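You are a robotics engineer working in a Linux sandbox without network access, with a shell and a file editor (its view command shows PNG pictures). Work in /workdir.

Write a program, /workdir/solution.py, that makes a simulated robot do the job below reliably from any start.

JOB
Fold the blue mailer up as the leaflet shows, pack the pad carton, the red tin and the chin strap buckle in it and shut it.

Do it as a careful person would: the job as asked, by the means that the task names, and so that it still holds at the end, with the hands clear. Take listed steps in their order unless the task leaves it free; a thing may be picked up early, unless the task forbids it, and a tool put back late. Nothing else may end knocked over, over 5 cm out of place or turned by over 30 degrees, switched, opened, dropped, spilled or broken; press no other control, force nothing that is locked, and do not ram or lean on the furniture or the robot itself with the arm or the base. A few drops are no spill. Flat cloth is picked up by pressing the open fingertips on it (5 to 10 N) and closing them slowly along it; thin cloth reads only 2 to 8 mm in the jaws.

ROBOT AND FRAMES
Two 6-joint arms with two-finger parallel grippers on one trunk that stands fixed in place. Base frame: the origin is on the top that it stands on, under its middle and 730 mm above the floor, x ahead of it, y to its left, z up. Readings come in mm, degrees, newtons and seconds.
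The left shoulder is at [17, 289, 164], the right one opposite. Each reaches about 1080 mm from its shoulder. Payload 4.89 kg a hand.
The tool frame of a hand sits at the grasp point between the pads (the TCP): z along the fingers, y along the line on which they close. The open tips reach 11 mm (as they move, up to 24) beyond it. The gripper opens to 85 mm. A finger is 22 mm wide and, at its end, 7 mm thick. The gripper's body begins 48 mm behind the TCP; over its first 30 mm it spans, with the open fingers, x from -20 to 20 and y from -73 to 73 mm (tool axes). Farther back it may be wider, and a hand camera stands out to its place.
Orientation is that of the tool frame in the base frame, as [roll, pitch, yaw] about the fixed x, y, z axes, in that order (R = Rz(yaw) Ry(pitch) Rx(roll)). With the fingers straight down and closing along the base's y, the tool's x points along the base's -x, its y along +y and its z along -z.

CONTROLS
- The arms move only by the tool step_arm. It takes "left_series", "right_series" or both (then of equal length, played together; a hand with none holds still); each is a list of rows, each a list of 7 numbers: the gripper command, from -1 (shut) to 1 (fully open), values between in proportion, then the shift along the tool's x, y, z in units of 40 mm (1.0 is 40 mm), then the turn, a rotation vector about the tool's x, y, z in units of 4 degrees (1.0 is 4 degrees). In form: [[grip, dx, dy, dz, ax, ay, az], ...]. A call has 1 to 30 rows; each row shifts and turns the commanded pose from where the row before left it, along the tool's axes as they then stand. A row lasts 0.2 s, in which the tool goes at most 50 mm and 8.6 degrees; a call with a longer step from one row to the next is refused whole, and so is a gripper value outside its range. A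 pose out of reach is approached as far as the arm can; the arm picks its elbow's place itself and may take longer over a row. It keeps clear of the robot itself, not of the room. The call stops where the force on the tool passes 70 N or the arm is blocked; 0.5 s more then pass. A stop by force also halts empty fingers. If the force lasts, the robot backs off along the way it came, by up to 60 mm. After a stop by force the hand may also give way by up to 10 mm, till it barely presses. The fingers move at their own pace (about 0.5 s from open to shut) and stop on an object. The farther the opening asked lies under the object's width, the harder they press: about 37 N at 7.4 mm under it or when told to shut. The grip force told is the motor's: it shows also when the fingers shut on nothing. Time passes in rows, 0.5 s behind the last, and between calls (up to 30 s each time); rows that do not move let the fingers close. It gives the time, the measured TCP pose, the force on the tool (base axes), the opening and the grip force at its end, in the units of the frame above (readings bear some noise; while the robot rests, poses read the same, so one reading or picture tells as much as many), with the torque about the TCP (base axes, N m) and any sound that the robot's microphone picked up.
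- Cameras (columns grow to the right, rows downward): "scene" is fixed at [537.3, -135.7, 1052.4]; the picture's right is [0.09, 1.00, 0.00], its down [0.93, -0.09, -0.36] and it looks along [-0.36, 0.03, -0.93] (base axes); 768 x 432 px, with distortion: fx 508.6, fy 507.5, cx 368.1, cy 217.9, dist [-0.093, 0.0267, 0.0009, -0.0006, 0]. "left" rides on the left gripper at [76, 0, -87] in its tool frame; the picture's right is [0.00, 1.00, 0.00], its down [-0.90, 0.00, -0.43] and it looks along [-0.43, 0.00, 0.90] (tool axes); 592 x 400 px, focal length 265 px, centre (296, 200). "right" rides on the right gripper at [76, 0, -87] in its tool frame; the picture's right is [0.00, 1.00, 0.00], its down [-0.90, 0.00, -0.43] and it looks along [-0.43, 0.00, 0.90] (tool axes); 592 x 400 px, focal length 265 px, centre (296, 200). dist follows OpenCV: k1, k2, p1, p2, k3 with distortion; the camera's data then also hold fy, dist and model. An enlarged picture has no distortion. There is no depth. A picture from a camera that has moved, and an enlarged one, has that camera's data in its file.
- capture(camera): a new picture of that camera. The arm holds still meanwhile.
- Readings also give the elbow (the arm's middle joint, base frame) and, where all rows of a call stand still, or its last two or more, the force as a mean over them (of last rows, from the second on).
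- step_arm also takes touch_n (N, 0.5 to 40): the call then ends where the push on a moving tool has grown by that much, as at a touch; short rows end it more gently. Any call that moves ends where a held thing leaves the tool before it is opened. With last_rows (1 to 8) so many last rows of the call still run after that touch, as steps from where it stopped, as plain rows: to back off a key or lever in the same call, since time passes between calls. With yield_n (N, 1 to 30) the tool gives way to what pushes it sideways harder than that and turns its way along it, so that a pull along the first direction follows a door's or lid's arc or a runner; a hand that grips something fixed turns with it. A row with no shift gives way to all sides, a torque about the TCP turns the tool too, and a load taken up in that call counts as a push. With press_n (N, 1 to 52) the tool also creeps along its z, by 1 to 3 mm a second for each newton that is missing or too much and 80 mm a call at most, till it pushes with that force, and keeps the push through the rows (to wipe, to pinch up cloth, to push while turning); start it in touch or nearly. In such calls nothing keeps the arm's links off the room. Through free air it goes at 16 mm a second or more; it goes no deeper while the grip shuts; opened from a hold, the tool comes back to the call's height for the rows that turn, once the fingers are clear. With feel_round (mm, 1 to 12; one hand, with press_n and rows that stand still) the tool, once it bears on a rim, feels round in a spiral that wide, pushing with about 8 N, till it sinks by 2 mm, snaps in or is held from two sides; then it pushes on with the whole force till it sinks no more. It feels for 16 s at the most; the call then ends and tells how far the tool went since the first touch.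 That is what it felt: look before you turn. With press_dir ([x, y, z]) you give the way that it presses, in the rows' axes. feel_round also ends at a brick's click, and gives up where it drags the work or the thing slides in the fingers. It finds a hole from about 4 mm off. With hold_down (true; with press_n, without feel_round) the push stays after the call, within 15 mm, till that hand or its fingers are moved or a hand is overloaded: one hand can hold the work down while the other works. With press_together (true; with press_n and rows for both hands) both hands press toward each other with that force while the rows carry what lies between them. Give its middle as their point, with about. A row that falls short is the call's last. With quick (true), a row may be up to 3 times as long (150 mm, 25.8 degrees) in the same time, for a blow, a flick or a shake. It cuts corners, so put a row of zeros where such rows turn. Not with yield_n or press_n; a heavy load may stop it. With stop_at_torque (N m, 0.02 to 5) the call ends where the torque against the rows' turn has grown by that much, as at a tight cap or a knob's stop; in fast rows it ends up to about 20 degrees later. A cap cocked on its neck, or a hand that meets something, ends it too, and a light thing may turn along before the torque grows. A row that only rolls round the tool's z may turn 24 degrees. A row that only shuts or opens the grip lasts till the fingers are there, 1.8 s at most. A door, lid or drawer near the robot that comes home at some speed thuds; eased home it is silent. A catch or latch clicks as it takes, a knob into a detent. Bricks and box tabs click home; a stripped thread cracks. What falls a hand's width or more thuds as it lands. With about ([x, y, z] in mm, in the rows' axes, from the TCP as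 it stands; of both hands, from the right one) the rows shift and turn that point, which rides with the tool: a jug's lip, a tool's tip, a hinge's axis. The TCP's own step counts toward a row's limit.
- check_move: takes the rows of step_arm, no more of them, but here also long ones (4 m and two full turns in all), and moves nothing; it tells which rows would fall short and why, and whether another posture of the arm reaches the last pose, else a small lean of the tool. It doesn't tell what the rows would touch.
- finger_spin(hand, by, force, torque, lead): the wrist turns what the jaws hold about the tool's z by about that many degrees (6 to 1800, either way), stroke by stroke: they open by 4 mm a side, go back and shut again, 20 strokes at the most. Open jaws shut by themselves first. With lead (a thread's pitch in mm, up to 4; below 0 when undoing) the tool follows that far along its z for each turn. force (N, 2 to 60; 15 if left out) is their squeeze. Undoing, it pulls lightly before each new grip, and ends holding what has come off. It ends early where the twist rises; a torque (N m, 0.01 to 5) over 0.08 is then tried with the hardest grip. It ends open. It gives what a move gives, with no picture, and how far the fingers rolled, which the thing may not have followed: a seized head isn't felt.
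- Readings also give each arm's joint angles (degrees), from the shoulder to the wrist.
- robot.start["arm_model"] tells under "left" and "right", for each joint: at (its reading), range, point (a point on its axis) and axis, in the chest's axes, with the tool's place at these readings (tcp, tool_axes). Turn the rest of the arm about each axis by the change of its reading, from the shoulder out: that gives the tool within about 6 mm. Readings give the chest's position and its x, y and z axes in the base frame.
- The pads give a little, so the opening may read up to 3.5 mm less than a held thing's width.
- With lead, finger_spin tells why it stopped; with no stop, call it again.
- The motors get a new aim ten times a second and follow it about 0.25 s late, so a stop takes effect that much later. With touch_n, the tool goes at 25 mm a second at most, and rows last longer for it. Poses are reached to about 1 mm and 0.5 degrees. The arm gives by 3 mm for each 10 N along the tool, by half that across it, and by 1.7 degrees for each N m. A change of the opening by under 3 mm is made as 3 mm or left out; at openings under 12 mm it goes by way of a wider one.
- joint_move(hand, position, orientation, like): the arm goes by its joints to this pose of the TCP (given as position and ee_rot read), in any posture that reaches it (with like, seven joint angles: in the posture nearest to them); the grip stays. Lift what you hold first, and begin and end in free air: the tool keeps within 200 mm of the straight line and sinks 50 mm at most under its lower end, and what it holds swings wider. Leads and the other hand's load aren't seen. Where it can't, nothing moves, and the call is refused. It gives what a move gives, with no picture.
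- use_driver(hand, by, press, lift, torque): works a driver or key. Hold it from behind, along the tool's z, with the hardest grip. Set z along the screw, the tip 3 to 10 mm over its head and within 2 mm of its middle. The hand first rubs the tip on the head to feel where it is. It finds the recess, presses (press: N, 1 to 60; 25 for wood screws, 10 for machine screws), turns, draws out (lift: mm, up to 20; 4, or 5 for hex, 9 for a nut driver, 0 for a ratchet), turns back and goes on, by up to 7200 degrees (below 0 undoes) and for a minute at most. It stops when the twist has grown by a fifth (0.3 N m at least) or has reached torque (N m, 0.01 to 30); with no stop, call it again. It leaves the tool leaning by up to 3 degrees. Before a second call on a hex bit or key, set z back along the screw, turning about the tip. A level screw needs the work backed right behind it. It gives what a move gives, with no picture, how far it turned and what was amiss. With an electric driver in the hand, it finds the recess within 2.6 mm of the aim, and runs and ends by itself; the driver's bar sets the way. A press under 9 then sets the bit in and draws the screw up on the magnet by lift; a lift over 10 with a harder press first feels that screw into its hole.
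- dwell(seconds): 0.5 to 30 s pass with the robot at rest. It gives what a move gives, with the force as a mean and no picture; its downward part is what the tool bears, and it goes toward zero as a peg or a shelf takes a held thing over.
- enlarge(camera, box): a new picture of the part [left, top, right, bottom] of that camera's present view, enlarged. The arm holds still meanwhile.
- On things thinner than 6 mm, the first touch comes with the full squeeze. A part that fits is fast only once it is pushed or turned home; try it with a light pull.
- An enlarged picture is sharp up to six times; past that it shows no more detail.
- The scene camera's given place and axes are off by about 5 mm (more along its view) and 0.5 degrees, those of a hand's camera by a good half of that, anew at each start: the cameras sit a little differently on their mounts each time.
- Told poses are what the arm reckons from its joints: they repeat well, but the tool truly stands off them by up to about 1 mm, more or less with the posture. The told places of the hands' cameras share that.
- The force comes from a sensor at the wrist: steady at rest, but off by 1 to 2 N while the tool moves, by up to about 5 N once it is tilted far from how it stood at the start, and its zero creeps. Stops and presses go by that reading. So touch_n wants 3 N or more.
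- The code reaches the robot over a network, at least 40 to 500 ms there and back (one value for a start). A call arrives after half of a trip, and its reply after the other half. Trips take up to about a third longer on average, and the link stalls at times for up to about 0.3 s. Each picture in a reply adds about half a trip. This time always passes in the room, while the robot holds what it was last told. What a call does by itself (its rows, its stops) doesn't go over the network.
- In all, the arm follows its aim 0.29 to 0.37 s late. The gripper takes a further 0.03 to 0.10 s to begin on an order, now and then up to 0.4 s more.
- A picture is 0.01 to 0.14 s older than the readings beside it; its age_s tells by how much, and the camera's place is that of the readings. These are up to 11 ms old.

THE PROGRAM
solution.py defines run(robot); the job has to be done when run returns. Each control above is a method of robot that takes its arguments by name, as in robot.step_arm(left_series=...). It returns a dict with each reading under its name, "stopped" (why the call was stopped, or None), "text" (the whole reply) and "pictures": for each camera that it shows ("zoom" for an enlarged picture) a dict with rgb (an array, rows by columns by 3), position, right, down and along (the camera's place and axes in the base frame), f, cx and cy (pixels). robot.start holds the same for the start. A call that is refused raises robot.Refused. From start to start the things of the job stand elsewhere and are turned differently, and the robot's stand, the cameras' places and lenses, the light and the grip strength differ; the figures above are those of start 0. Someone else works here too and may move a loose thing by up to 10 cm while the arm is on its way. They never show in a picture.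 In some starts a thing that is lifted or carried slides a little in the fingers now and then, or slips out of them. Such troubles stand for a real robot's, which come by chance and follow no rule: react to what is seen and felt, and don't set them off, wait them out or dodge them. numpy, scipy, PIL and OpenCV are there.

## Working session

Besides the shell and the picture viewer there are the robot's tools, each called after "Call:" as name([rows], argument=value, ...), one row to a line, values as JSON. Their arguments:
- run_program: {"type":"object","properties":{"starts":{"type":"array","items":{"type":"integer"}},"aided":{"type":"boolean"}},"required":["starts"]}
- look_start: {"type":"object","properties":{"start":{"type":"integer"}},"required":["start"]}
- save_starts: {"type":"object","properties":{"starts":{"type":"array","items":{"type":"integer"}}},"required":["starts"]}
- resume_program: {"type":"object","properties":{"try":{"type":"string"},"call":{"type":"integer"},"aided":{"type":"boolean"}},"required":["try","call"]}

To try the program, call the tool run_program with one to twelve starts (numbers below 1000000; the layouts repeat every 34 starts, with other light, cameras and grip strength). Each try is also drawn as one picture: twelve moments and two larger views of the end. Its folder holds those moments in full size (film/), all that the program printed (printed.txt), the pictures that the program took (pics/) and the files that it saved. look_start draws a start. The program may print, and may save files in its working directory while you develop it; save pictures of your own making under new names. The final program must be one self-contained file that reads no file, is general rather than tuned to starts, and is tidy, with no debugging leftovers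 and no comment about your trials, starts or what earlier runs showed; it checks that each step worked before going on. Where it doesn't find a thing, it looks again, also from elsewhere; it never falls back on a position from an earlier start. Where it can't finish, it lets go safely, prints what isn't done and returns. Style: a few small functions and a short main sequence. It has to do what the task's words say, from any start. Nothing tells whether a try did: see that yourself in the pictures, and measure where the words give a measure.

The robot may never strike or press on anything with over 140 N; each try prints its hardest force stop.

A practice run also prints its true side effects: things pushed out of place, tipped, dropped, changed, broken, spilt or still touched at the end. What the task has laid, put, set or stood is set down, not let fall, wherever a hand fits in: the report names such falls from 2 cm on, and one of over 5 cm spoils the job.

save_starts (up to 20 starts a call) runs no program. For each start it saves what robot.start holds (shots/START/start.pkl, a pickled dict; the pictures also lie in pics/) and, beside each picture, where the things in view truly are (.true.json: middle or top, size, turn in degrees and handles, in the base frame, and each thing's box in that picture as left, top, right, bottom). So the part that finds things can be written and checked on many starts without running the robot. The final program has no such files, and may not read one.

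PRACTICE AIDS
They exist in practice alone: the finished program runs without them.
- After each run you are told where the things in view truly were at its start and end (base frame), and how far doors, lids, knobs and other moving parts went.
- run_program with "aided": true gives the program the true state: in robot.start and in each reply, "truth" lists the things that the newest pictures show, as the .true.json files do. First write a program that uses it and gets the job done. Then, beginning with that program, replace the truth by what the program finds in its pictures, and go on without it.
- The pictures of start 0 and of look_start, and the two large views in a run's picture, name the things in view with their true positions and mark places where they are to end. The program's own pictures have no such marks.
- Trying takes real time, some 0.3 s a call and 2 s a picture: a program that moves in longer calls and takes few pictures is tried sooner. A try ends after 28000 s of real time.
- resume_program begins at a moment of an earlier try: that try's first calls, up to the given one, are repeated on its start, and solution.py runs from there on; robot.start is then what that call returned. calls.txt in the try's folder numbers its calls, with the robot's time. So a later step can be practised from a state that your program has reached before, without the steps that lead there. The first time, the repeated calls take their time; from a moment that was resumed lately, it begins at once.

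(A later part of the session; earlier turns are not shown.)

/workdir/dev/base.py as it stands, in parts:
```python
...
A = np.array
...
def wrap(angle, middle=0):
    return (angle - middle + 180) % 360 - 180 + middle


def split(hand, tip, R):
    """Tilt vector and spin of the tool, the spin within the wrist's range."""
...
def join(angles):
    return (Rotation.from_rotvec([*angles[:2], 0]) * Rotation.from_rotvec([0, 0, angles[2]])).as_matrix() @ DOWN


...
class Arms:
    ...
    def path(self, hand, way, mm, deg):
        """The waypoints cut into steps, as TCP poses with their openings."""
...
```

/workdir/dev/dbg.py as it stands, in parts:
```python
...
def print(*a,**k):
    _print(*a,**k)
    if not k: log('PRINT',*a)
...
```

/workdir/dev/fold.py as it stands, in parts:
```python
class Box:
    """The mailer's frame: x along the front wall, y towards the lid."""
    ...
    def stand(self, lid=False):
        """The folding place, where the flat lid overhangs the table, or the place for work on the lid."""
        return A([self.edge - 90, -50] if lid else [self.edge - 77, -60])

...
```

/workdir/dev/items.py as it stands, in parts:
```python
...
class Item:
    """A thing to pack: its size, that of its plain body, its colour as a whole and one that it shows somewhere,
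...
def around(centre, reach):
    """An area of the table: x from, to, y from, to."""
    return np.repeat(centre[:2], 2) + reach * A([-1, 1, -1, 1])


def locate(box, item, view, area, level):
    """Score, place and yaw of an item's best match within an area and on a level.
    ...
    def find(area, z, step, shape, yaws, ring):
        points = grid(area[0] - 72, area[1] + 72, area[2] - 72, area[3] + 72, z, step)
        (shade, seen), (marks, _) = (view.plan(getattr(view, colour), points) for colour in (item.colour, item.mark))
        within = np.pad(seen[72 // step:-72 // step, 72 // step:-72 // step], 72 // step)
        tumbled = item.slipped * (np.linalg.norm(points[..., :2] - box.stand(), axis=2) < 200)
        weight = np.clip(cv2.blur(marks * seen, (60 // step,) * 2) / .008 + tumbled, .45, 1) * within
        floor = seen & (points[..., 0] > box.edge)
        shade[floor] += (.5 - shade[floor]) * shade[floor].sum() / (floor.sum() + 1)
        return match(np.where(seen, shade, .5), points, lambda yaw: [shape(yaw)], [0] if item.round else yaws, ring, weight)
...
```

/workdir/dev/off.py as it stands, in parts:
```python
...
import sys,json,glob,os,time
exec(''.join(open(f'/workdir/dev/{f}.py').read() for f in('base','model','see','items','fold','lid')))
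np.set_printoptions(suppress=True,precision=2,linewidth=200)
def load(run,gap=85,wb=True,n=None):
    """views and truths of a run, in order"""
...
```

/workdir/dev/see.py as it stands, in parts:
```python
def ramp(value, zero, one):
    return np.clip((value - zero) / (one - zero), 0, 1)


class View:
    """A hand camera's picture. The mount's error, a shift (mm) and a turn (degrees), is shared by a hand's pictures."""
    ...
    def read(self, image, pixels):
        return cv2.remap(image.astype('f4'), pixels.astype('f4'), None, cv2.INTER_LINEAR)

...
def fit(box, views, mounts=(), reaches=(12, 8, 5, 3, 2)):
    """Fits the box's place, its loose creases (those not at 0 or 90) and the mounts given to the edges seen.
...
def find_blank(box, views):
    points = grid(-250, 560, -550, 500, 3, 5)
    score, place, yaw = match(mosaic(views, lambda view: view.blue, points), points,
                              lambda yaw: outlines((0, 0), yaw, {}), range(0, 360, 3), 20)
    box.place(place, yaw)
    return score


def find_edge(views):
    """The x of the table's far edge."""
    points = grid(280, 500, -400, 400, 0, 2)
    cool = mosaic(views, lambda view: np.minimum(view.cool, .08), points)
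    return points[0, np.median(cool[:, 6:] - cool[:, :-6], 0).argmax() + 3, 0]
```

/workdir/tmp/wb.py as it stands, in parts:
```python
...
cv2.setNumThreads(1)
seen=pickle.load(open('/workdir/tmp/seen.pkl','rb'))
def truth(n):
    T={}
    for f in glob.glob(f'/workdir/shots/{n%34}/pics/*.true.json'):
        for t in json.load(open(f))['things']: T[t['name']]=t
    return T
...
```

```bash
cd /workdir && for r in $(ls runs | cut -c1-3 | sort -u | tail -14); do n=$(ls -d runs/${r}_* | wc -l); echo "== $r ($n)"; for d in runs/${r}_*; do t=$(grep -v "folded, packed and shut" $d/printed.txt | cut -c1-110 | tr '\n' '|'); [ -n "$t" ] && [ $r -lt 096 ] && echo "$(basename $d): $t" | cut -c1-260; done; done; cat dev/base.py
```

```text
== 084 (12)
084_start460: Interrupted: stopped in row 13 (left hand): the force on the tool passed its limit at 70 N (the readings are f|Interrupted: a pose is out of reach|Drawing the left hand back: a pose is out of reach|Drawing the left hand back: a pose is out of rea
084_start487: Interrupted: the side wall has not creased|Interrupted: a pose is out of reach|Interrupted: a pose is out of reach|
== 085 (1)
085_start460: Drawing the left hand back: a pose is out of reach|Drawing the left hand back: a pose is out of reach|Drawing the left hand back: a pose is out of reach|Drawing the left hand back: a pose is out of reach|
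== 086 (1)
== 087 (1)
== 088 (1)
== 089 (1)
== 090 (1)
== 091 (12)
== 092 (12)
092_start473: Interrupted: stopped in row 3 (left hand): the arm was blocked (forearm on something outside); the commanded p|Interrupted: stopped in row 3 (left hand): the arm was blocked (forearm on something outside); the commanded p|
092_start474: Interrupted: the pad carton is out of reach|Interrupted: the pad carton is out of reach|Interrupted: the pad carton is out of reach|Interrupted: the pad carton is out of reach|Interrupted: the pad carton is out of reach|Interrupted: the pad carto
092_start521: Interrupted: right hand out of reach, approached as far as the arm can: row 2 (row 2: the arm would meet the r|Interrupted: right hand out of reach, approached as far as the arm can: row 2 (row 2: the arm would meet the r|
092_start555: Interrupted: stopped in row 17 (right hand): the held thing left the tool; the commanded pose is now the measu|Interrupted: the side wall has not creased|Interrupted: right hand out of reach, approached as far as the arm can: row 2 (row 2: the ar
== 093 (1)
== 094 (1)
== 095 (1)
== 096 (12)
== 097 (12)
import copy
import re

import numpy as np
import cv2
from scipy.optimize import least_squares, minimize
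from scipy.spatial.distance import cdist
from scipy.spatial.transform import Rotation

A = np.array
X, Y, Z = np.eye(3)
HANDS = ('left', 'right')
HIGH = 250
DOWN = np.diag([-1., 1., -1.])
SIGN = {'left': 1, 'right': -1}
SHOULDER = {hand: A([60., 420 * sign, 164]) for hand, sign in SIGN.items()}


class Failed(Exception):
    """A step did not work."""


def unit(v):
    return A(v, float) / np.linalg.norm(v)


def rot(axis, deg):
    return Rotation.from_rotvec(unit(axis) * np.radians(deg)).as_matrix()


def cos(deg):
    return np.cos(np.radians(deg))


def sin(deg):
    return np.sin(np.radians(deg))


def tool(z, x):
    """Tool axes with the fingers along z and the camera towards x."""
    z = unit(z)
    x = unit(x - z * np.dot(x, z))
    return np.column_stack([x, np.cross(z, x), z])


def lean(towards, deg, camera):
    """Fingers down, camera as given, then the hand tilted to one side."""
    return rot(np.cross(Z, towards), deg) @ tool(-Z, camera)


def tip_length(gap):
    """How far the fingertips reach beyond the TCP at this opening."""
    return np.sqrt(57.5 ** 2 - (gap / 2 - 5.7) ** 2) - 33


def other(hand):
    return HANDS[hand == 'left']


def bearing(hand, tip, R):
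    """The direction of the arm's plane, in degrees."""
    x, y, _ = tip - 260 * R[:, 2] - SHOULDER[hand]
    return np.degrees(np.arctan2(y, x) + SIGN[hand] * np.arcsin(min(134 / np.hypot(x, y), 1)))


def wrap(angle, middle=0):
    return (angle - middle + 180) % 360 - 180 + middle


def split(hand, tip, R):
    """Tilt vector and spin of the tool, the spin within the wrist's range."""
    axis = np.cross(-Z, R[:, 2])
    tilt = axis / max(np.linalg.norm(axis), 1e-9) * np.arccos(np.clip(-R[2, 2], -1, 1))
    x = Rotation.from_rotvec(-tilt).apply(R[:, 0])
    spin = wrap(np.degrees(np.arctan2(-x[1], -x[0])), bearing(hand, tip, R))
    return A([tilt[0], tilt[1], np.radians(spin)])


def join(angles):
    return (Rotation.from_rotvec([*angles[:2], 0]) * Rotation.from_rotvec([0, 0, angles[2]])).as_matrix() @ DOWN


def shortfall(reply):
    """The line of a reply that tells of a pose out of reach, if there is one."""
    return next((line for line in reply.splitlines() if 'out of reach' in line), None)


def near_miss(stop):
    """Whether a call ended only because a pose was missed by a little."""
    misses = A(re.findall(r'short by ([\d.]+) mm and ([\d.]+) deg', stop), float)
    return len(misses) > 0 and (misses <= [8, 3]).all()


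class Arms:
    """Moves the hands along waypoints (fingertip position, axes, opening)."""

    def __init__(self, robot):
        self.robot = robot
        self.now = robot.start
        self.gap = {h: min(self.opening(h), 85) for h in HANDS}
        self.aim = {h: self.tcp(h) for h in HANDS}
        self.pressed, self.laden, self.gripping, self.clicks = set(), set(), {}, 0
        self.mount, self.gain = {h: np.zeros(6) for h in HANDS}, {}

    def tcp(self, hand):
        R = Rotation.from_euler('xyz', self.now[hand + '_ee_rot'], degrees=True).as_matrix()
        return A(self.now[hand + '_position'], float), R

    def tip(self, hand):
        p, R = self.tcp(hand)
        return p + R[:, 2] * tip_length(self.opening(hand))

    def opening(self, hand):
        return self.now[hand + '_finger_gap']

    def squeezing(self, hand):
        return self.now[hand + '_finger_force'] > 4

    def here(self, hand, shift=(0, 0, 0), gap=None):
        """The waypoint of the pose last aimed at, shifted or with another opening."""
        (p, R), gap = self.aim[hand], self.gap[hand] if gap is None else gap
        return p + R[:, 2] * tip_length(gap) + shift, R, gap

    def path(self, hand, way, mm, deg):
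        """The waypoints cut into steps, as TCP poses with their openings."""
        p, R = self.aim[hand]
        steps = []
        for tip, R1, gap in way:
            tip0 = p + R[:, 2] * tip_length(gap)
            a0, a1 = split(hand, tip0, R), split(hand, tip, R1)
            turn = np.degrees(np.linalg.norm(a1 - a0))
            n = int(max(np.linalg.norm(tip - tip0) / mm, turn / deg) - 1e-3) + 1
            for t in np.arange(1, n + 1) / n:
                R = join(a0 + (a1 - a0) * t)
                p = tip0 + (tip - tip0) * t - R[:, 2] * tip_length(gap)
                steps.append((p, R, gap))
        return steps

    def rows(self, hand, steps):
        rows = []
        for q, Q, gap in steps:
            p, R = self.aim[hand]
            turn = Rotation.from_matrix(R.T @ Q).as_rotvec(degrees=True)
            rows.append([float(v) for v in (gap / 42.5 - 1, *R.T @ (q - p) / 40, *turn / 4)])
            self.aim[hand], self.gap[hand] = (q, Q), gap
        return rows

    def sync(self, *hands):
        self.aim.update({h: self.tcp(h) for h in hands})

    def move(self, ways, mm=42, deg=7.5, **options):
        """Plays the ways of one or both hands and tells whether a touch ended them. Goes on after a harmless stop."""
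        paths = {h: self.path(h, way, mm, deg) for h, way in ways.items()}
        n = max(map(len, paths.values()))
        for i in range(0, n, 30):
            series = {h + '_series': self.rows(h, (path + path[-1:] * n)[i:min(i + 30, n)]) for h, path in paths.items()}
            self.now = self.robot.step_arm(**series, **options)
            self.clicks += str(self.now.get('heard')).count('click')
            stop = self.now['stopped'] or shortfall(self.now['text'])
            if stop or 'press_n' in options:
                self.sync(*ways)
            if not stop:
                continue
            if 'as was asked' in stop:
                return True
            unloaded = 'left the tool' in stop and ('press_n' in options or not self.gripping.keys() & ways)
            if not (unloaded or near_miss(stop)):
                raise Failed(stop)
            done = i + int(re.search(r'row (\d+)', stop).group(1)) - unloaded
            rest = {h: [(p + R[:, 2] * tip_length(gap), R, gap) for p, R, gap in path[done:] or path[-1:]]
                    for h, path in paths.items()}
            return done < n and self.move(rest, **options)
        return False

    def go(self, hand, *way, **options):
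        return self.move({hand: way}, **options)

    def press(self, hand, direction, newtons, *way, **options):
        along = self.aim[hand][1].T @ unit(direction)
        self.pressed.add(hand)
        return self.go(hand, *way, press_n=newtons, press_dir=along.tolist(), **options)

    def wait(self, seconds):
        self.now = self.robot.dwell(seconds=seconds)
```

```bash
cd /workdir && ls runs/092_start474; sed -n 250,262p runs/092_start474/calls.txt | cut -c1-220; grep -l "thud" runs/0[5-9]*/log.txt 2>/dev/null | grep -v "09[67]" | wc -l; ls runs/0[5-9]*/log.txt | grep -v "09[67]" | wc -l; for f in $(grep -l "thud" runs/0[5-9]*/log.txt | grep -v "09[67]"); do echo "--- $f"; grep -B4 -A3 thud $f | cut -c1-150 | head -12; done | head -120
```

```text
calls.txt
film
film.png
pics
printed.txt
solution.py
250 625.1 s step_arm
251 627.5 s step_arm
252 628.9 s step_arm
253 635.1 s step_arm
254 635.3 s capture
255 637.0 s step_arm
256 639.2 s step_arm
257 641.2 s step_arm
258 648.5 s step_arm
259 650.7 s step_arm
260 652.5 s step_arm
261 654.1 s step_arm
262 655.5 s step_arm
5
90
--- runs/052_start22/log.txt
  find chin strap buckle 0.73 [156. 138.] 2.5
#305 gripped 32.8 t=695 l[-229.7 -52.6 8.3] F[0.0 -0.3 0.4] g37.2 | M[278.0 -65.0 2.0] -72.0 tilt 0 B=89 F=89 lBE=90 lFE=90 lI=91 lO=90 lT=88 lW=1 rT=
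  MOVED 306 chin strap buckle [157.0, 137.0, 11.0] -177.0 -> [185.0, 133.0, 8.0] -128.0 0
  STOP 306 stopped in row 13 (left hand): the held thing left the tool; the commanded pose is now the measured one
  HEARD 306 thud
#312 LOOK l t=710 mv 0.7 0.92/115 err [-1.0 -0.3] -0.2 | M[278.0 -65.0 2.0] -72.0 tilt 0 B=89 lBE=90 lFE=90 lI=91 lO=90 lT=88 lW=1 rT=90
  find chin strap buckle 0.33 [ 288.  -109.3] 19.0
#315 LOOK r t=716 mv 1.6 0.97/153 err [-0.3 -1.4] -0.3 | M[278.0 -65.0 2.0] -72.0 tilt 0 B=89 lW=1 rBE=90 rFE=90 rI=90 rO=90 rT=90
--- runs/053_start17/log.txt
  find chin strap buckle 0.7 [226. 156.] 28.0
#306 gripped 22.3 t=704 l[-236.9 -23.6 7.9] F[1.5 1.0 0.1] g37.2 | M[321.0 -64.0 2.0] -73.0 tilt 0 B=89 F=89 lBE=90 lFE=90 lI=90 lO=90 lT=89 rT=85 rW=
  MOVED 307 chin strap buckle [228.0, 156.0, 13.0] 29.0 -> [250.0, 108.0, 8.0] 153.0 0
  STOP 307 stopped in row 26 (left hand): the held thing left the tool; the commanded pose is now the measured one
  HEARD 307 thud
#312 LOOK l t=719 mv 0.2 0.90/115 err [-1.0 0.6] 0.4 | M[321.0 -64.0 2.0] -73.0 tilt 0 B=89 lBE=90 lFE=90 lI=90 lO=90 lT=89 rT=85 rW=1
  find chin strap buckle 0.38 [ 340.  -126.4] 20.5
#315 LOOK r t=724 mv 2.3 0.89/113 err [-0.6 -1.1] 0.1 | M[321.0 -64.0 2.0] -73.0 tilt 0 B=89 F=89 lT=89 rFE=90 rI=94 rO=90 rT=85 rW=1
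--- runs/066_start240/log.txt
  find chin strap buckle 0.71 [247. 159.] 77.5
#292 gripped 40.0 t=670 l[-233.7 -6.1 8.2] F[-0.3 0.4 -0.5] g37.2 | M[322.0 -63.0 2.0] -73.0 tilt 0 B=89 F=89 lBE=90 lFE=90 lI=92 lO=90 lT=88 lid=-1 r
  MOVED 293 chin strap buckle [248.0, 159.0, 11.0] 77.0 -> [244.0, 126.0, 8.0] 153.0 0
  STOP 293 stopped in row 19 (left hand): the held thing left the tool; the commanded pose is now the measured one
  HEARD 293 thud
#298 LOOK l t=683 mv 0.4 0.88/120 err [-1.2 -0.3] -0.3 | M[322.0 -63.0 2.0] -73.0 tilt 0 B=89 lBE=90 lFE=90 lI=92 lO=90 lT=88 lid=-1 rT=91
  find chin strap buckle 0.31 [ 363.8 -104.3] 112.0
#301 LOOK r t=688 mv 2.2 0.82/105 err [-1.2 1.1] 0.1 | M[322.0 -63.0 2.0] -73.0 tilt 0 B=89 lid=-1 rBE=90 rFE=90 rI=89 rO=90 rT=91
--- runs/066_start271/log.txt
  find chin strap buckle 0.72 [222. 139.] 74.5
#321 gripped 34.9 t=810 l[-221.4 -42.6 7.8] F[0.2 0.4 -1.7] g37.3 | M[326.0 -61.0 2.0] -73.0 tilt 0 B=89 F=89 lBE=90 lFE=90 lI=90 lO=90 lT=89 rT=88
  MOVED 322 chin strap buckle [221.0, 138.0, 11.0] 74.0 -> [240.0, 127.0, 8.0] 126.0 0
  STOP 322 stopped in row 15 (left hand): the held thing left the tool; the commanded pose is now the measured one
  HEARD 322 thud
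#327 LOOK l t=824 mv 0.6 0.87/151 err [0.0 -0.4] -0.2 | M[326.0 -61.0 2.0] -73.0 tilt 0 B=89 lBE=90 lFE=90 lI=90 lO=90 lT=89 rT=88
  find chin strap buckle 0.3 [ 345.  -125.4] 20.5
#330 LOOK r t=830 mv 1.5 0.85/116 err [-0.2 0.5] -0.4 | M[326.0 -61.0 2.0] -73.0 tilt 0 rBE=90 rFE=90 rI=92 rO=90 rT=88
--- runs/067_start294/log.txt
#124 CHECK r t=308 mv 7.6 0.45/239 err [0.7 -0.7] -0.2 back=86:4/64 be=-20:3/13 be=-20:2/13 | M[269.0 -58.0 2.0] -71.0 tilt 0 B=98 F=67 rBE=-41 rFE=-1
#126 CHECK r t=310 mv 7.9 0.52/228 err [0.4 -0.8] -0.2 back=90:3/70 be=-10:4/11 be=-19:0/9 | M[269.0 -58.0 2.0] -71.0 tilt 0 B=98 F=67 rBE=-41 rFE=-10
#128 LOOK r t=311 mv 7.5 0.48/221 err [0.8 -0.9] -0.2 | M[269.0 -58.0 2.0] -71.0 tilt 0 B=98 F=67 rBE=-41 rFE=-10 rW=32
  MOVED 129 blue mailer [269.0, -58.0, 2.0] -71.0 -> [815.0, -29.0, -642.0] -151.0 120
  HEARD 129 thud
#151 CHECK r t=385 mv None nan/0 err [-545.2 -29.9] 79.8  | M[815.0 -29.0 -642.0] -151.0 tilt 120 
#153 CHECK r t=386 mv None nan/0 err [-545.2 -29.9] 79.8  | M[815.0 -29.0 -642.0] -151.0 tilt 120 
#155 LOOK r t=388 mv None nan/0 err [-545.2 -29.9] 79.8 | M[815.0 -29.0 -642.0] -151.0 tilt 120 
```

```bash
cd /workdir && nproc && cat > tmp/false.py <<'E'
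import sys; sys.path[:0]=['/workdir/dev']
src=''.join(open(f'/workdir/dev/{f}.py').read() for f in('items',))
from off import *
import off,pickle
exec(src.replace("item.slipped * (np.linalg.norm(points[..., :2] - box.stand(), axis=2) < 200)","item.slipped"),off.__dict__)
cv2.setNumThreads(1)
seen=pickle.load(open('/workdir/tmp/seen.pkl','rb'))
def truth(n):
    T={}
    for f in glob.glob(f'/workdir/shots/{n%34}/pics/*.true.json'):
        for t in json.load(open(f))['things']: T[t['name']]=t
    return T
items=[Item('pad carton', 80, 48, (80, 48, 17), 'white', 'orange'),Item('red tin', 44, 44, (44, 44, 17), 'red', 'red'),Item('chin strap buckle', 67, 37, (62, 30, 13), 'black', 'orange')]
for n in sorted(seen)[int(sys.argv[1])::int(sys.argv[2])]:
    T=truth(n); out=f'{n:4d}'
    V,M=load(os.path.basename(seen[n][0]),n=8); box=Box(); find_blank(box,V); ag=fit(box,V,list(M.values())); e=box.edge=find_edge(V)
    for it in items:
        it.slipped=True
        F=sorted([off.locate(box,it,v,(-30,e,-530,530),0) for v in V],key=lambda f:-f[0]); c=A(T[it.name]['centre'][:2]) if it.name in T else F[0][1]
        good=max([f[0] for f in F if np.linalg.norm(f[1]-c)<15],default=0); bad=max([(f[0],*f[1]) for f in F if np.linalg.norm(f[1]-c)>=15],default=(0,0,0))
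        out+=f'  {good:.2f}/{bad[0]:.2f} ({bad[1]:4.0f},{bad[2]:4.0f})'
    print(out,flush=True)
E
for k in 0 1 2 3; do python3 tmp/false.py $k 16 > tmp/false$k.txt & done; wait; cat tmp/false?.txt | sort -n
```

```text
2
   0  0.76/0.65 ( 268, 529)  0.81/0.11 ( 142,-505)  0.63/0.53 (  33, -10)
   1  0.39/0.56 (  21,   6)  0.82/0.09 ( 142,  18)  0.70/0.56 (  32, -12)
   2  0.76/0.48 (  25,   8)  0.78/0.11 ( 146,-501)  0.55/0.44 (  11, -30)
   3  0.77/0.54 (  22,   6)  0.81/0.11 ( 146,-514)  0.64/0.47 (  33, -10)
  18  0.75/0.62 ( 268, 530)  0.74/0.12 (   3,-332)  0.62/0.55 ( 293, 503)
  21  0.81/0.56 (  21,   5)  0.82/0.11 ( 146,-502)  0.72/0.52 ( 163,-524)
  22  0.69/0.49 (  21, -18)  0.82/0.09 ( 142,-105)  0.65/0.49 (  33,  -6)
  23  0.75/0.53 (  24,   8)  0.83/0.11 ( 138,-503)  0.73/0.40 ( -37, -55)
 110  0.75/0.54 (  21,   4)  0.82/0.09 ( 391,  -5)  0.71/0.53 (  32, -13)
 114  0.78/0.54 (  21,   8)  0.82/0.10 ( 138,-504)  0.64/0.54 (  33, -11)
 116  0.75/0.49 (  20, -17)  0.83/0.11 (  13,-330)  0.66/0.43 ( -37, -58)
 118  0.61/0.57 ( 340, 472)  0.82/0.09 ( 389,-202)  0.76/0.46 (   2, -28)
 219  0.69/0.52 (  25,   3)  0.82/0.11 ( 142,-507)  0.72/0.48 (  33, -11)
 221  0.78/0.53 (  21,   7)  0.83/0.11 ( 134,-507)  0.65/0.43 ( -36, -61)
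 232  0.78/0.49 (  23, -15)  0.77/0.11 ( 138,-502)  0.66/0.37 ( -22, -61)
 235  0.69/0.55 ( 337, 472)  0.82/0.11 ( 142,-500)  0.70/0.37 (  12, -37)
 294  0.73/0.49 (  21, -18)  0.84/0.09 ( 142,-104)  0.73/0.44 ( -36, -57)
 303  0.70/0.57 ( 337, 472)  0.84/0.11 ( 142,-504)  0.71/0.36 (  64,-364)
 304  0.77/0.48 (  26,  -8)  0.80/0.11 ( 146,-502)  0.72/0.46 (  37,  -7)
 308  0.77/0.48 (  24,  -8)  0.82/0.11 ( 142,-506)  0.63/0.45 (  11, -29)
 410  0.74/0.49 (  21, -16)  0.79/0.11 ( 138,-507)  0.67/0.42 ( -37, -58)
 411  0.77/0.55 (  22,   7)  0.82/0.11 ( 142,-503)  0.62/0.47 (  33,  -6)
 412  0.75/0.52 (  23,   1)  0.82/0.11 ( 138,-502)  0.61/0.36 ( -24, -59)
 413  0.77/0.48 (  22, -15)  0.76/0.12 (   0,-337)  0.60/0.44 ( -35, -58)
 426  0.77/0.65 ( 266, 532)  0.79/0.12 (   1,-339)  0.60/0.55 ( 291, 504)
 427  0.78/0.48 (  25, -11)  0.82/0.11 ( 142,-508)  0.67/0.51 (  32, -16)
 428  0.77/0.48 (  25, -13)  0.83/0.11 ( 142,-508)  0.66/0.50 (  32, -16)
 429  0.81/0.55 (  23,   7)  0.82/0.11 ( 146,-498)  0.68/0.55 ( 161,-523)
 442  0.77/0.59 ( 266, 532)  0.82/0.11 ( 142,-511)  0.62/0.53 (  33, -10)
 443  0.70/0.54 (  20,   7)  0.82/0.11 ( 138,-506)  0.69/0.56 (  32, -13)
 444  0.81/0.48 (  23, -14)  0.81/0.11 ( 142,-498)  0.58/0.51 (  32, -14)
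 445  0.77/0.53 (  20,   6)  0.82/0.09 ( 146,-104)  0.62/0.49 (  31, -15)
 458  0.70/0.58 ( 335, 475)  0.83/0.11 ( 146,-499)  0.77/0.46 (   0, -34)
 459  0.76/0.47 (  23,  12)  0.80/0.09 ( 348, 239)  0.65/0.52 (  31, -12)
 460  0.74/0.58 ( 272, 532)  0.79/0.12 (  91,   1)  0.68/0.51 (  34, -10)
 461  0.76/0.48 (  24, -12)  0.82/0.11 ( 146,-499)  0.61/0.53 (  33, -14)
 474  0.76/0.47 (  24,  10)  0.82/0.11 ( 142,-503)  0.74/0.46 (  36,  -3)
 475  0.71/0.48 (  24, -13)  0.82/0.06 ( 152,-520)  0.65/0.42 ( -22, -44)
 476  0.78/0.61 ( 272, 529)  0.82/0.10 ( 138,-495)  0.64/0.51 (  33,  -8)
 477  0.75/0.55 (  21,   3)  0.82/0.09 ( 142,  19)  0.69/0.53 (  31, -16)
 555  0.73/0.53 ( 267, 528)  0.83/0.09 ( 146,  18)  0.73/0.55 (  32, -10)
```

```bash
cd /workdir && cat > tmp/clip.py <<'E'
import sys; sys.path[:0]=['/workdir/dev']
from off import *
import off
cv2.setNumThreads(1)
it=Item('pad carton', 80, 48, (80, 48, 17), 'white', 'orange')
def variants(raw,g):
    b=raw*g
    yield b
    yield b+ramp(raw,246,254)*(b.max(2,keepdims=True)-b)
    w=ramp(raw,246,254); top=np.sort(b,2)[...,2:]
    yield b+w*(top-b)*ramp(raw.min(2,keepdims=True),205,230)
for run in sys.argv[1:]:
    V,M=load(run,n=8); box=Box(); find_blank(box,V); fit(box,V,list(M.values())); box.edge=find_edge(V); G={v.hand:v.gain for v in V}
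    R=sorted(glob.glob(f'/workdir/runs/{run}'))[0]
    caps=[int(c[0]) for c in (l.split() for l in open(R+'/calls.txt')) if c[3]=='capture']
    js=sorted([f for f in glob.glob(R+'/pics/*.png') if '000_' not in f],key=lambda f:int(os.path.basename(f).split('_')[0]))
    TT={json.loads(l)[0]:{t['name']:t for t in json.loads(l)[1]} for l in open(R+'/truth.txt')}
    n=0
    for f,c in zip(js,caps):
        T=TT.get(c,{}).get('pad carton')
        if 'right' not in f or not T or T['centre'][2]>13: continue
        p=json.load(open(f[:-4]+'.json'))
        if p['position'][2]>230 and c>30: continue
        raw=cv2.imread(f)[:,:,::-1]; out=f'{run} {c} z{p["position"][2]:.0f} clip {(raw.max(2)>252).mean():.2f}'
        for b in variants(raw,G['right']):
            v=View({**p,'rgb':b},72,M['right'],np.ones(3)); s,pl,y=locate(box,it,v,around(A(T['centre']),120),0)
            out+=f' | {s:.2f} {np.linalg.norm(pl-T["centre"][:2]):5.1f} {wrap(2*(y-T["yaw"]))/2:5.1f}'
        print(out,flush=True); n+=1
        if n>22: break
E
python3 tmp/clip.py 097_start1
```

```text
097_start1 11 z382 clip 0.05 | 0.59   1.4   1.5 | 0.11 102.6   1.5 | 0.17 103.8  -7.5
097_start1 13 z282 clip 0.25 | -0.00 396.0  33.0 | -0.00 396.0  33.0 | -0.00 396.0  33.0
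097_start1 15 z352 clip 0.13 | 0.31  21.9  88.5 | 0.17  66.5 -24.0 | 0.16 108.2  52.5
097_start1 17 z403 clip 0.09 | 0.41   1.4   3.0 | 0.04  50.0  43.5 | 0.13 145.1  33.0
097_start1 23 z348 clip 0.25 | 0.42   2.2   3.0 | 0.10  83.2  46.5 | 0.15 160.6 -70.5
097_start1 221 z151 clip 0.01 | 0.43   2.0   3.0 | 0.13 125.4   9.0 | 0.22  65.4 -13.5
097_start1 229 z153 clip 0.01 | 0.55   1.4   0.5 | 0.16  53.3  17.0 | 0.16  60.4  20.0
097_start1 234 z173 clip 0.01 | 0.66   1.4   0.5 | 0.16  48.0  15.5 | 0.20  68.4 -85.0
097_start1 280 z168 clip 0.01 | 0.52   4.1  -1.5 | 0.17  45.4  -1.5 | 0.16  66.5  67.5
097_start1 288 z169 clip 0.02 | 0.42   5.4 -12.5 | 0.20  48.8  -3.5 | 0.14  52.3  -2.0
097_start1 318 z172 clip 0.02 | 0.72   2.2  -2.0 | 0.15  50.2 -11.0 | 0.17  55.2 -15.5
097_start1 364 z119 clip 0.16 | 0.06  98.5 -87.5 | 0.08  69.8  86.5 | 0.15  66.2  67.0
097_start1 405 z173 clip 0.08 | 0.18  25.0 -17.0 | 0.16 158.0 -87.5 | 0.19  93.8   1.0
097_start1 435 z172 clip 0.02 | 0.19  17.0  22.0 | 0.19  52.8 -12.5 | 0.20  51.9  -2.0
097_start1 465 z169 clip 0.02 | 0.37   2.0  -0.5 | 0.17  49.6 -75.5 | 0.20  68.6 -74.0
097_start1 495 z169 clip 0.02 | 0.35   2.2   2.5 | 0.17  48.8 -75.5 | 0.19  69.5 -72.5
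097_start1 525 z147 clip 0.02 | 0.21  71.4  70.0 | 0.14  46.0   7.0 | 0.17  57.7   7.0
097_start1 555 z146 clip 0.02 | 0.30   3.6   5.5 | 0.16  46.0   2.5 | 0.17  56.8   7.0
097_start1 585 z120 clip 0.03 | 0.21  19.8 -89.0 | 0.15  70.4  -2.0 | 0.18  67.0 -68.0
```

```bash
cd /workdir && sed -i 's/raw=cv2.imread(f)\[:,:,::-1\]; out/raw=cv2.imread(f)[:,:,::-1].astype(float); out/' tmp/clip.py && python3 tmp/clip.py 097_start1
```

```text
097_start1 11 z382 clip 0.05 | 0.59   1.4   1.5 | 0.70   2.2   0.0 | 0.65   2.2   1.5
097_start1 13 z282 clip 0.25 | -0.00 396.0  33.0 | -0.00 396.0  33.0 | -0.00 396.0  33.0
097_start1 15 z352 clip 0.13 | 0.31  21.9  88.5 | 0.32  22.8  88.5 | 0.32  21.9  88.5
097_start1 17 z403 clip 0.09 | 0.41   1.4   3.0 | 0.51   3.6   3.0 | 0.42   1.4   3.0
097_start1 23 z348 clip 0.25 | 0.42   2.2   3.0 | 0.37  16.4 -87.0 | 0.61   1.4   0.0
097_start1 221 z151 clip 0.01 | 0.43   2.0   3.0 | 0.75   3.2   0.0 | 0.70   2.2   0.0
097_start1 229 z153 clip 0.01 | 0.55   1.4   0.5 | 0.77   2.2   0.5 | 0.75   2.2   0.5
097_start1 234 z173 clip 0.01 | 0.66   1.4   0.5 | 0.75   1.4   0.5 | 0.69   1.4   0.5
097_start1 280 z168 clip 0.01 | 0.52   4.1  -1.5 | 0.66   2.2   0.0 | 0.59   2.2   0.0
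097_start1 288 z169 clip 0.02 | 0.42   5.4 -12.5 | 0.76   2.2  -0.5 | 0.76   2.2  -0.5
097_start1 318 z172 clip 0.02 | 0.72   2.2  -2.0 | 0.76   2.0  -0.5 | 0.73   2.0  -0.5
097_start1 364 z119 clip 0.16 | 0.06  98.5 -87.5 | 0.06  98.5 -87.5 | 0.08 129.9  14.5
097_start1 405 z173 clip 0.08 | 0.18  25.0 -17.0 | 0.61   1.4   2.5 | 0.60   1.0   2.5
097_start1 435 z172 clip 0.02 | 0.19  17.0  22.0 | 0.62   1.4   2.5 | 0.24  19.9  -0.5
097_start1 465 z169 clip 0.02 | 0.37   2.0  -0.5 | 0.66   1.4  -0.5 | 0.46   2.2  -0.5
097_start1 495 z169 clip 0.02 | 0.35   2.2   2.5 | 0.66   1.4  -0.5 | 0.51   1.4  -0.5
097_start1 525 z147 clip 0.02 | 0.21  71.4  70.0 | 0.64   1.4  -0.5 | 0.55   1.4  -0.5
097_start1 555 z146 clip 0.02 | 0.30   3.6   5.5 | 0.65   1.4  -0.5 | 0.59   2.2  -2.0
097_start1 585 z120 clip 0.03 | 0.21  19.8 -89.0 | 0.63   4.1  -0.5 | 0.50   1.4   1.0
```

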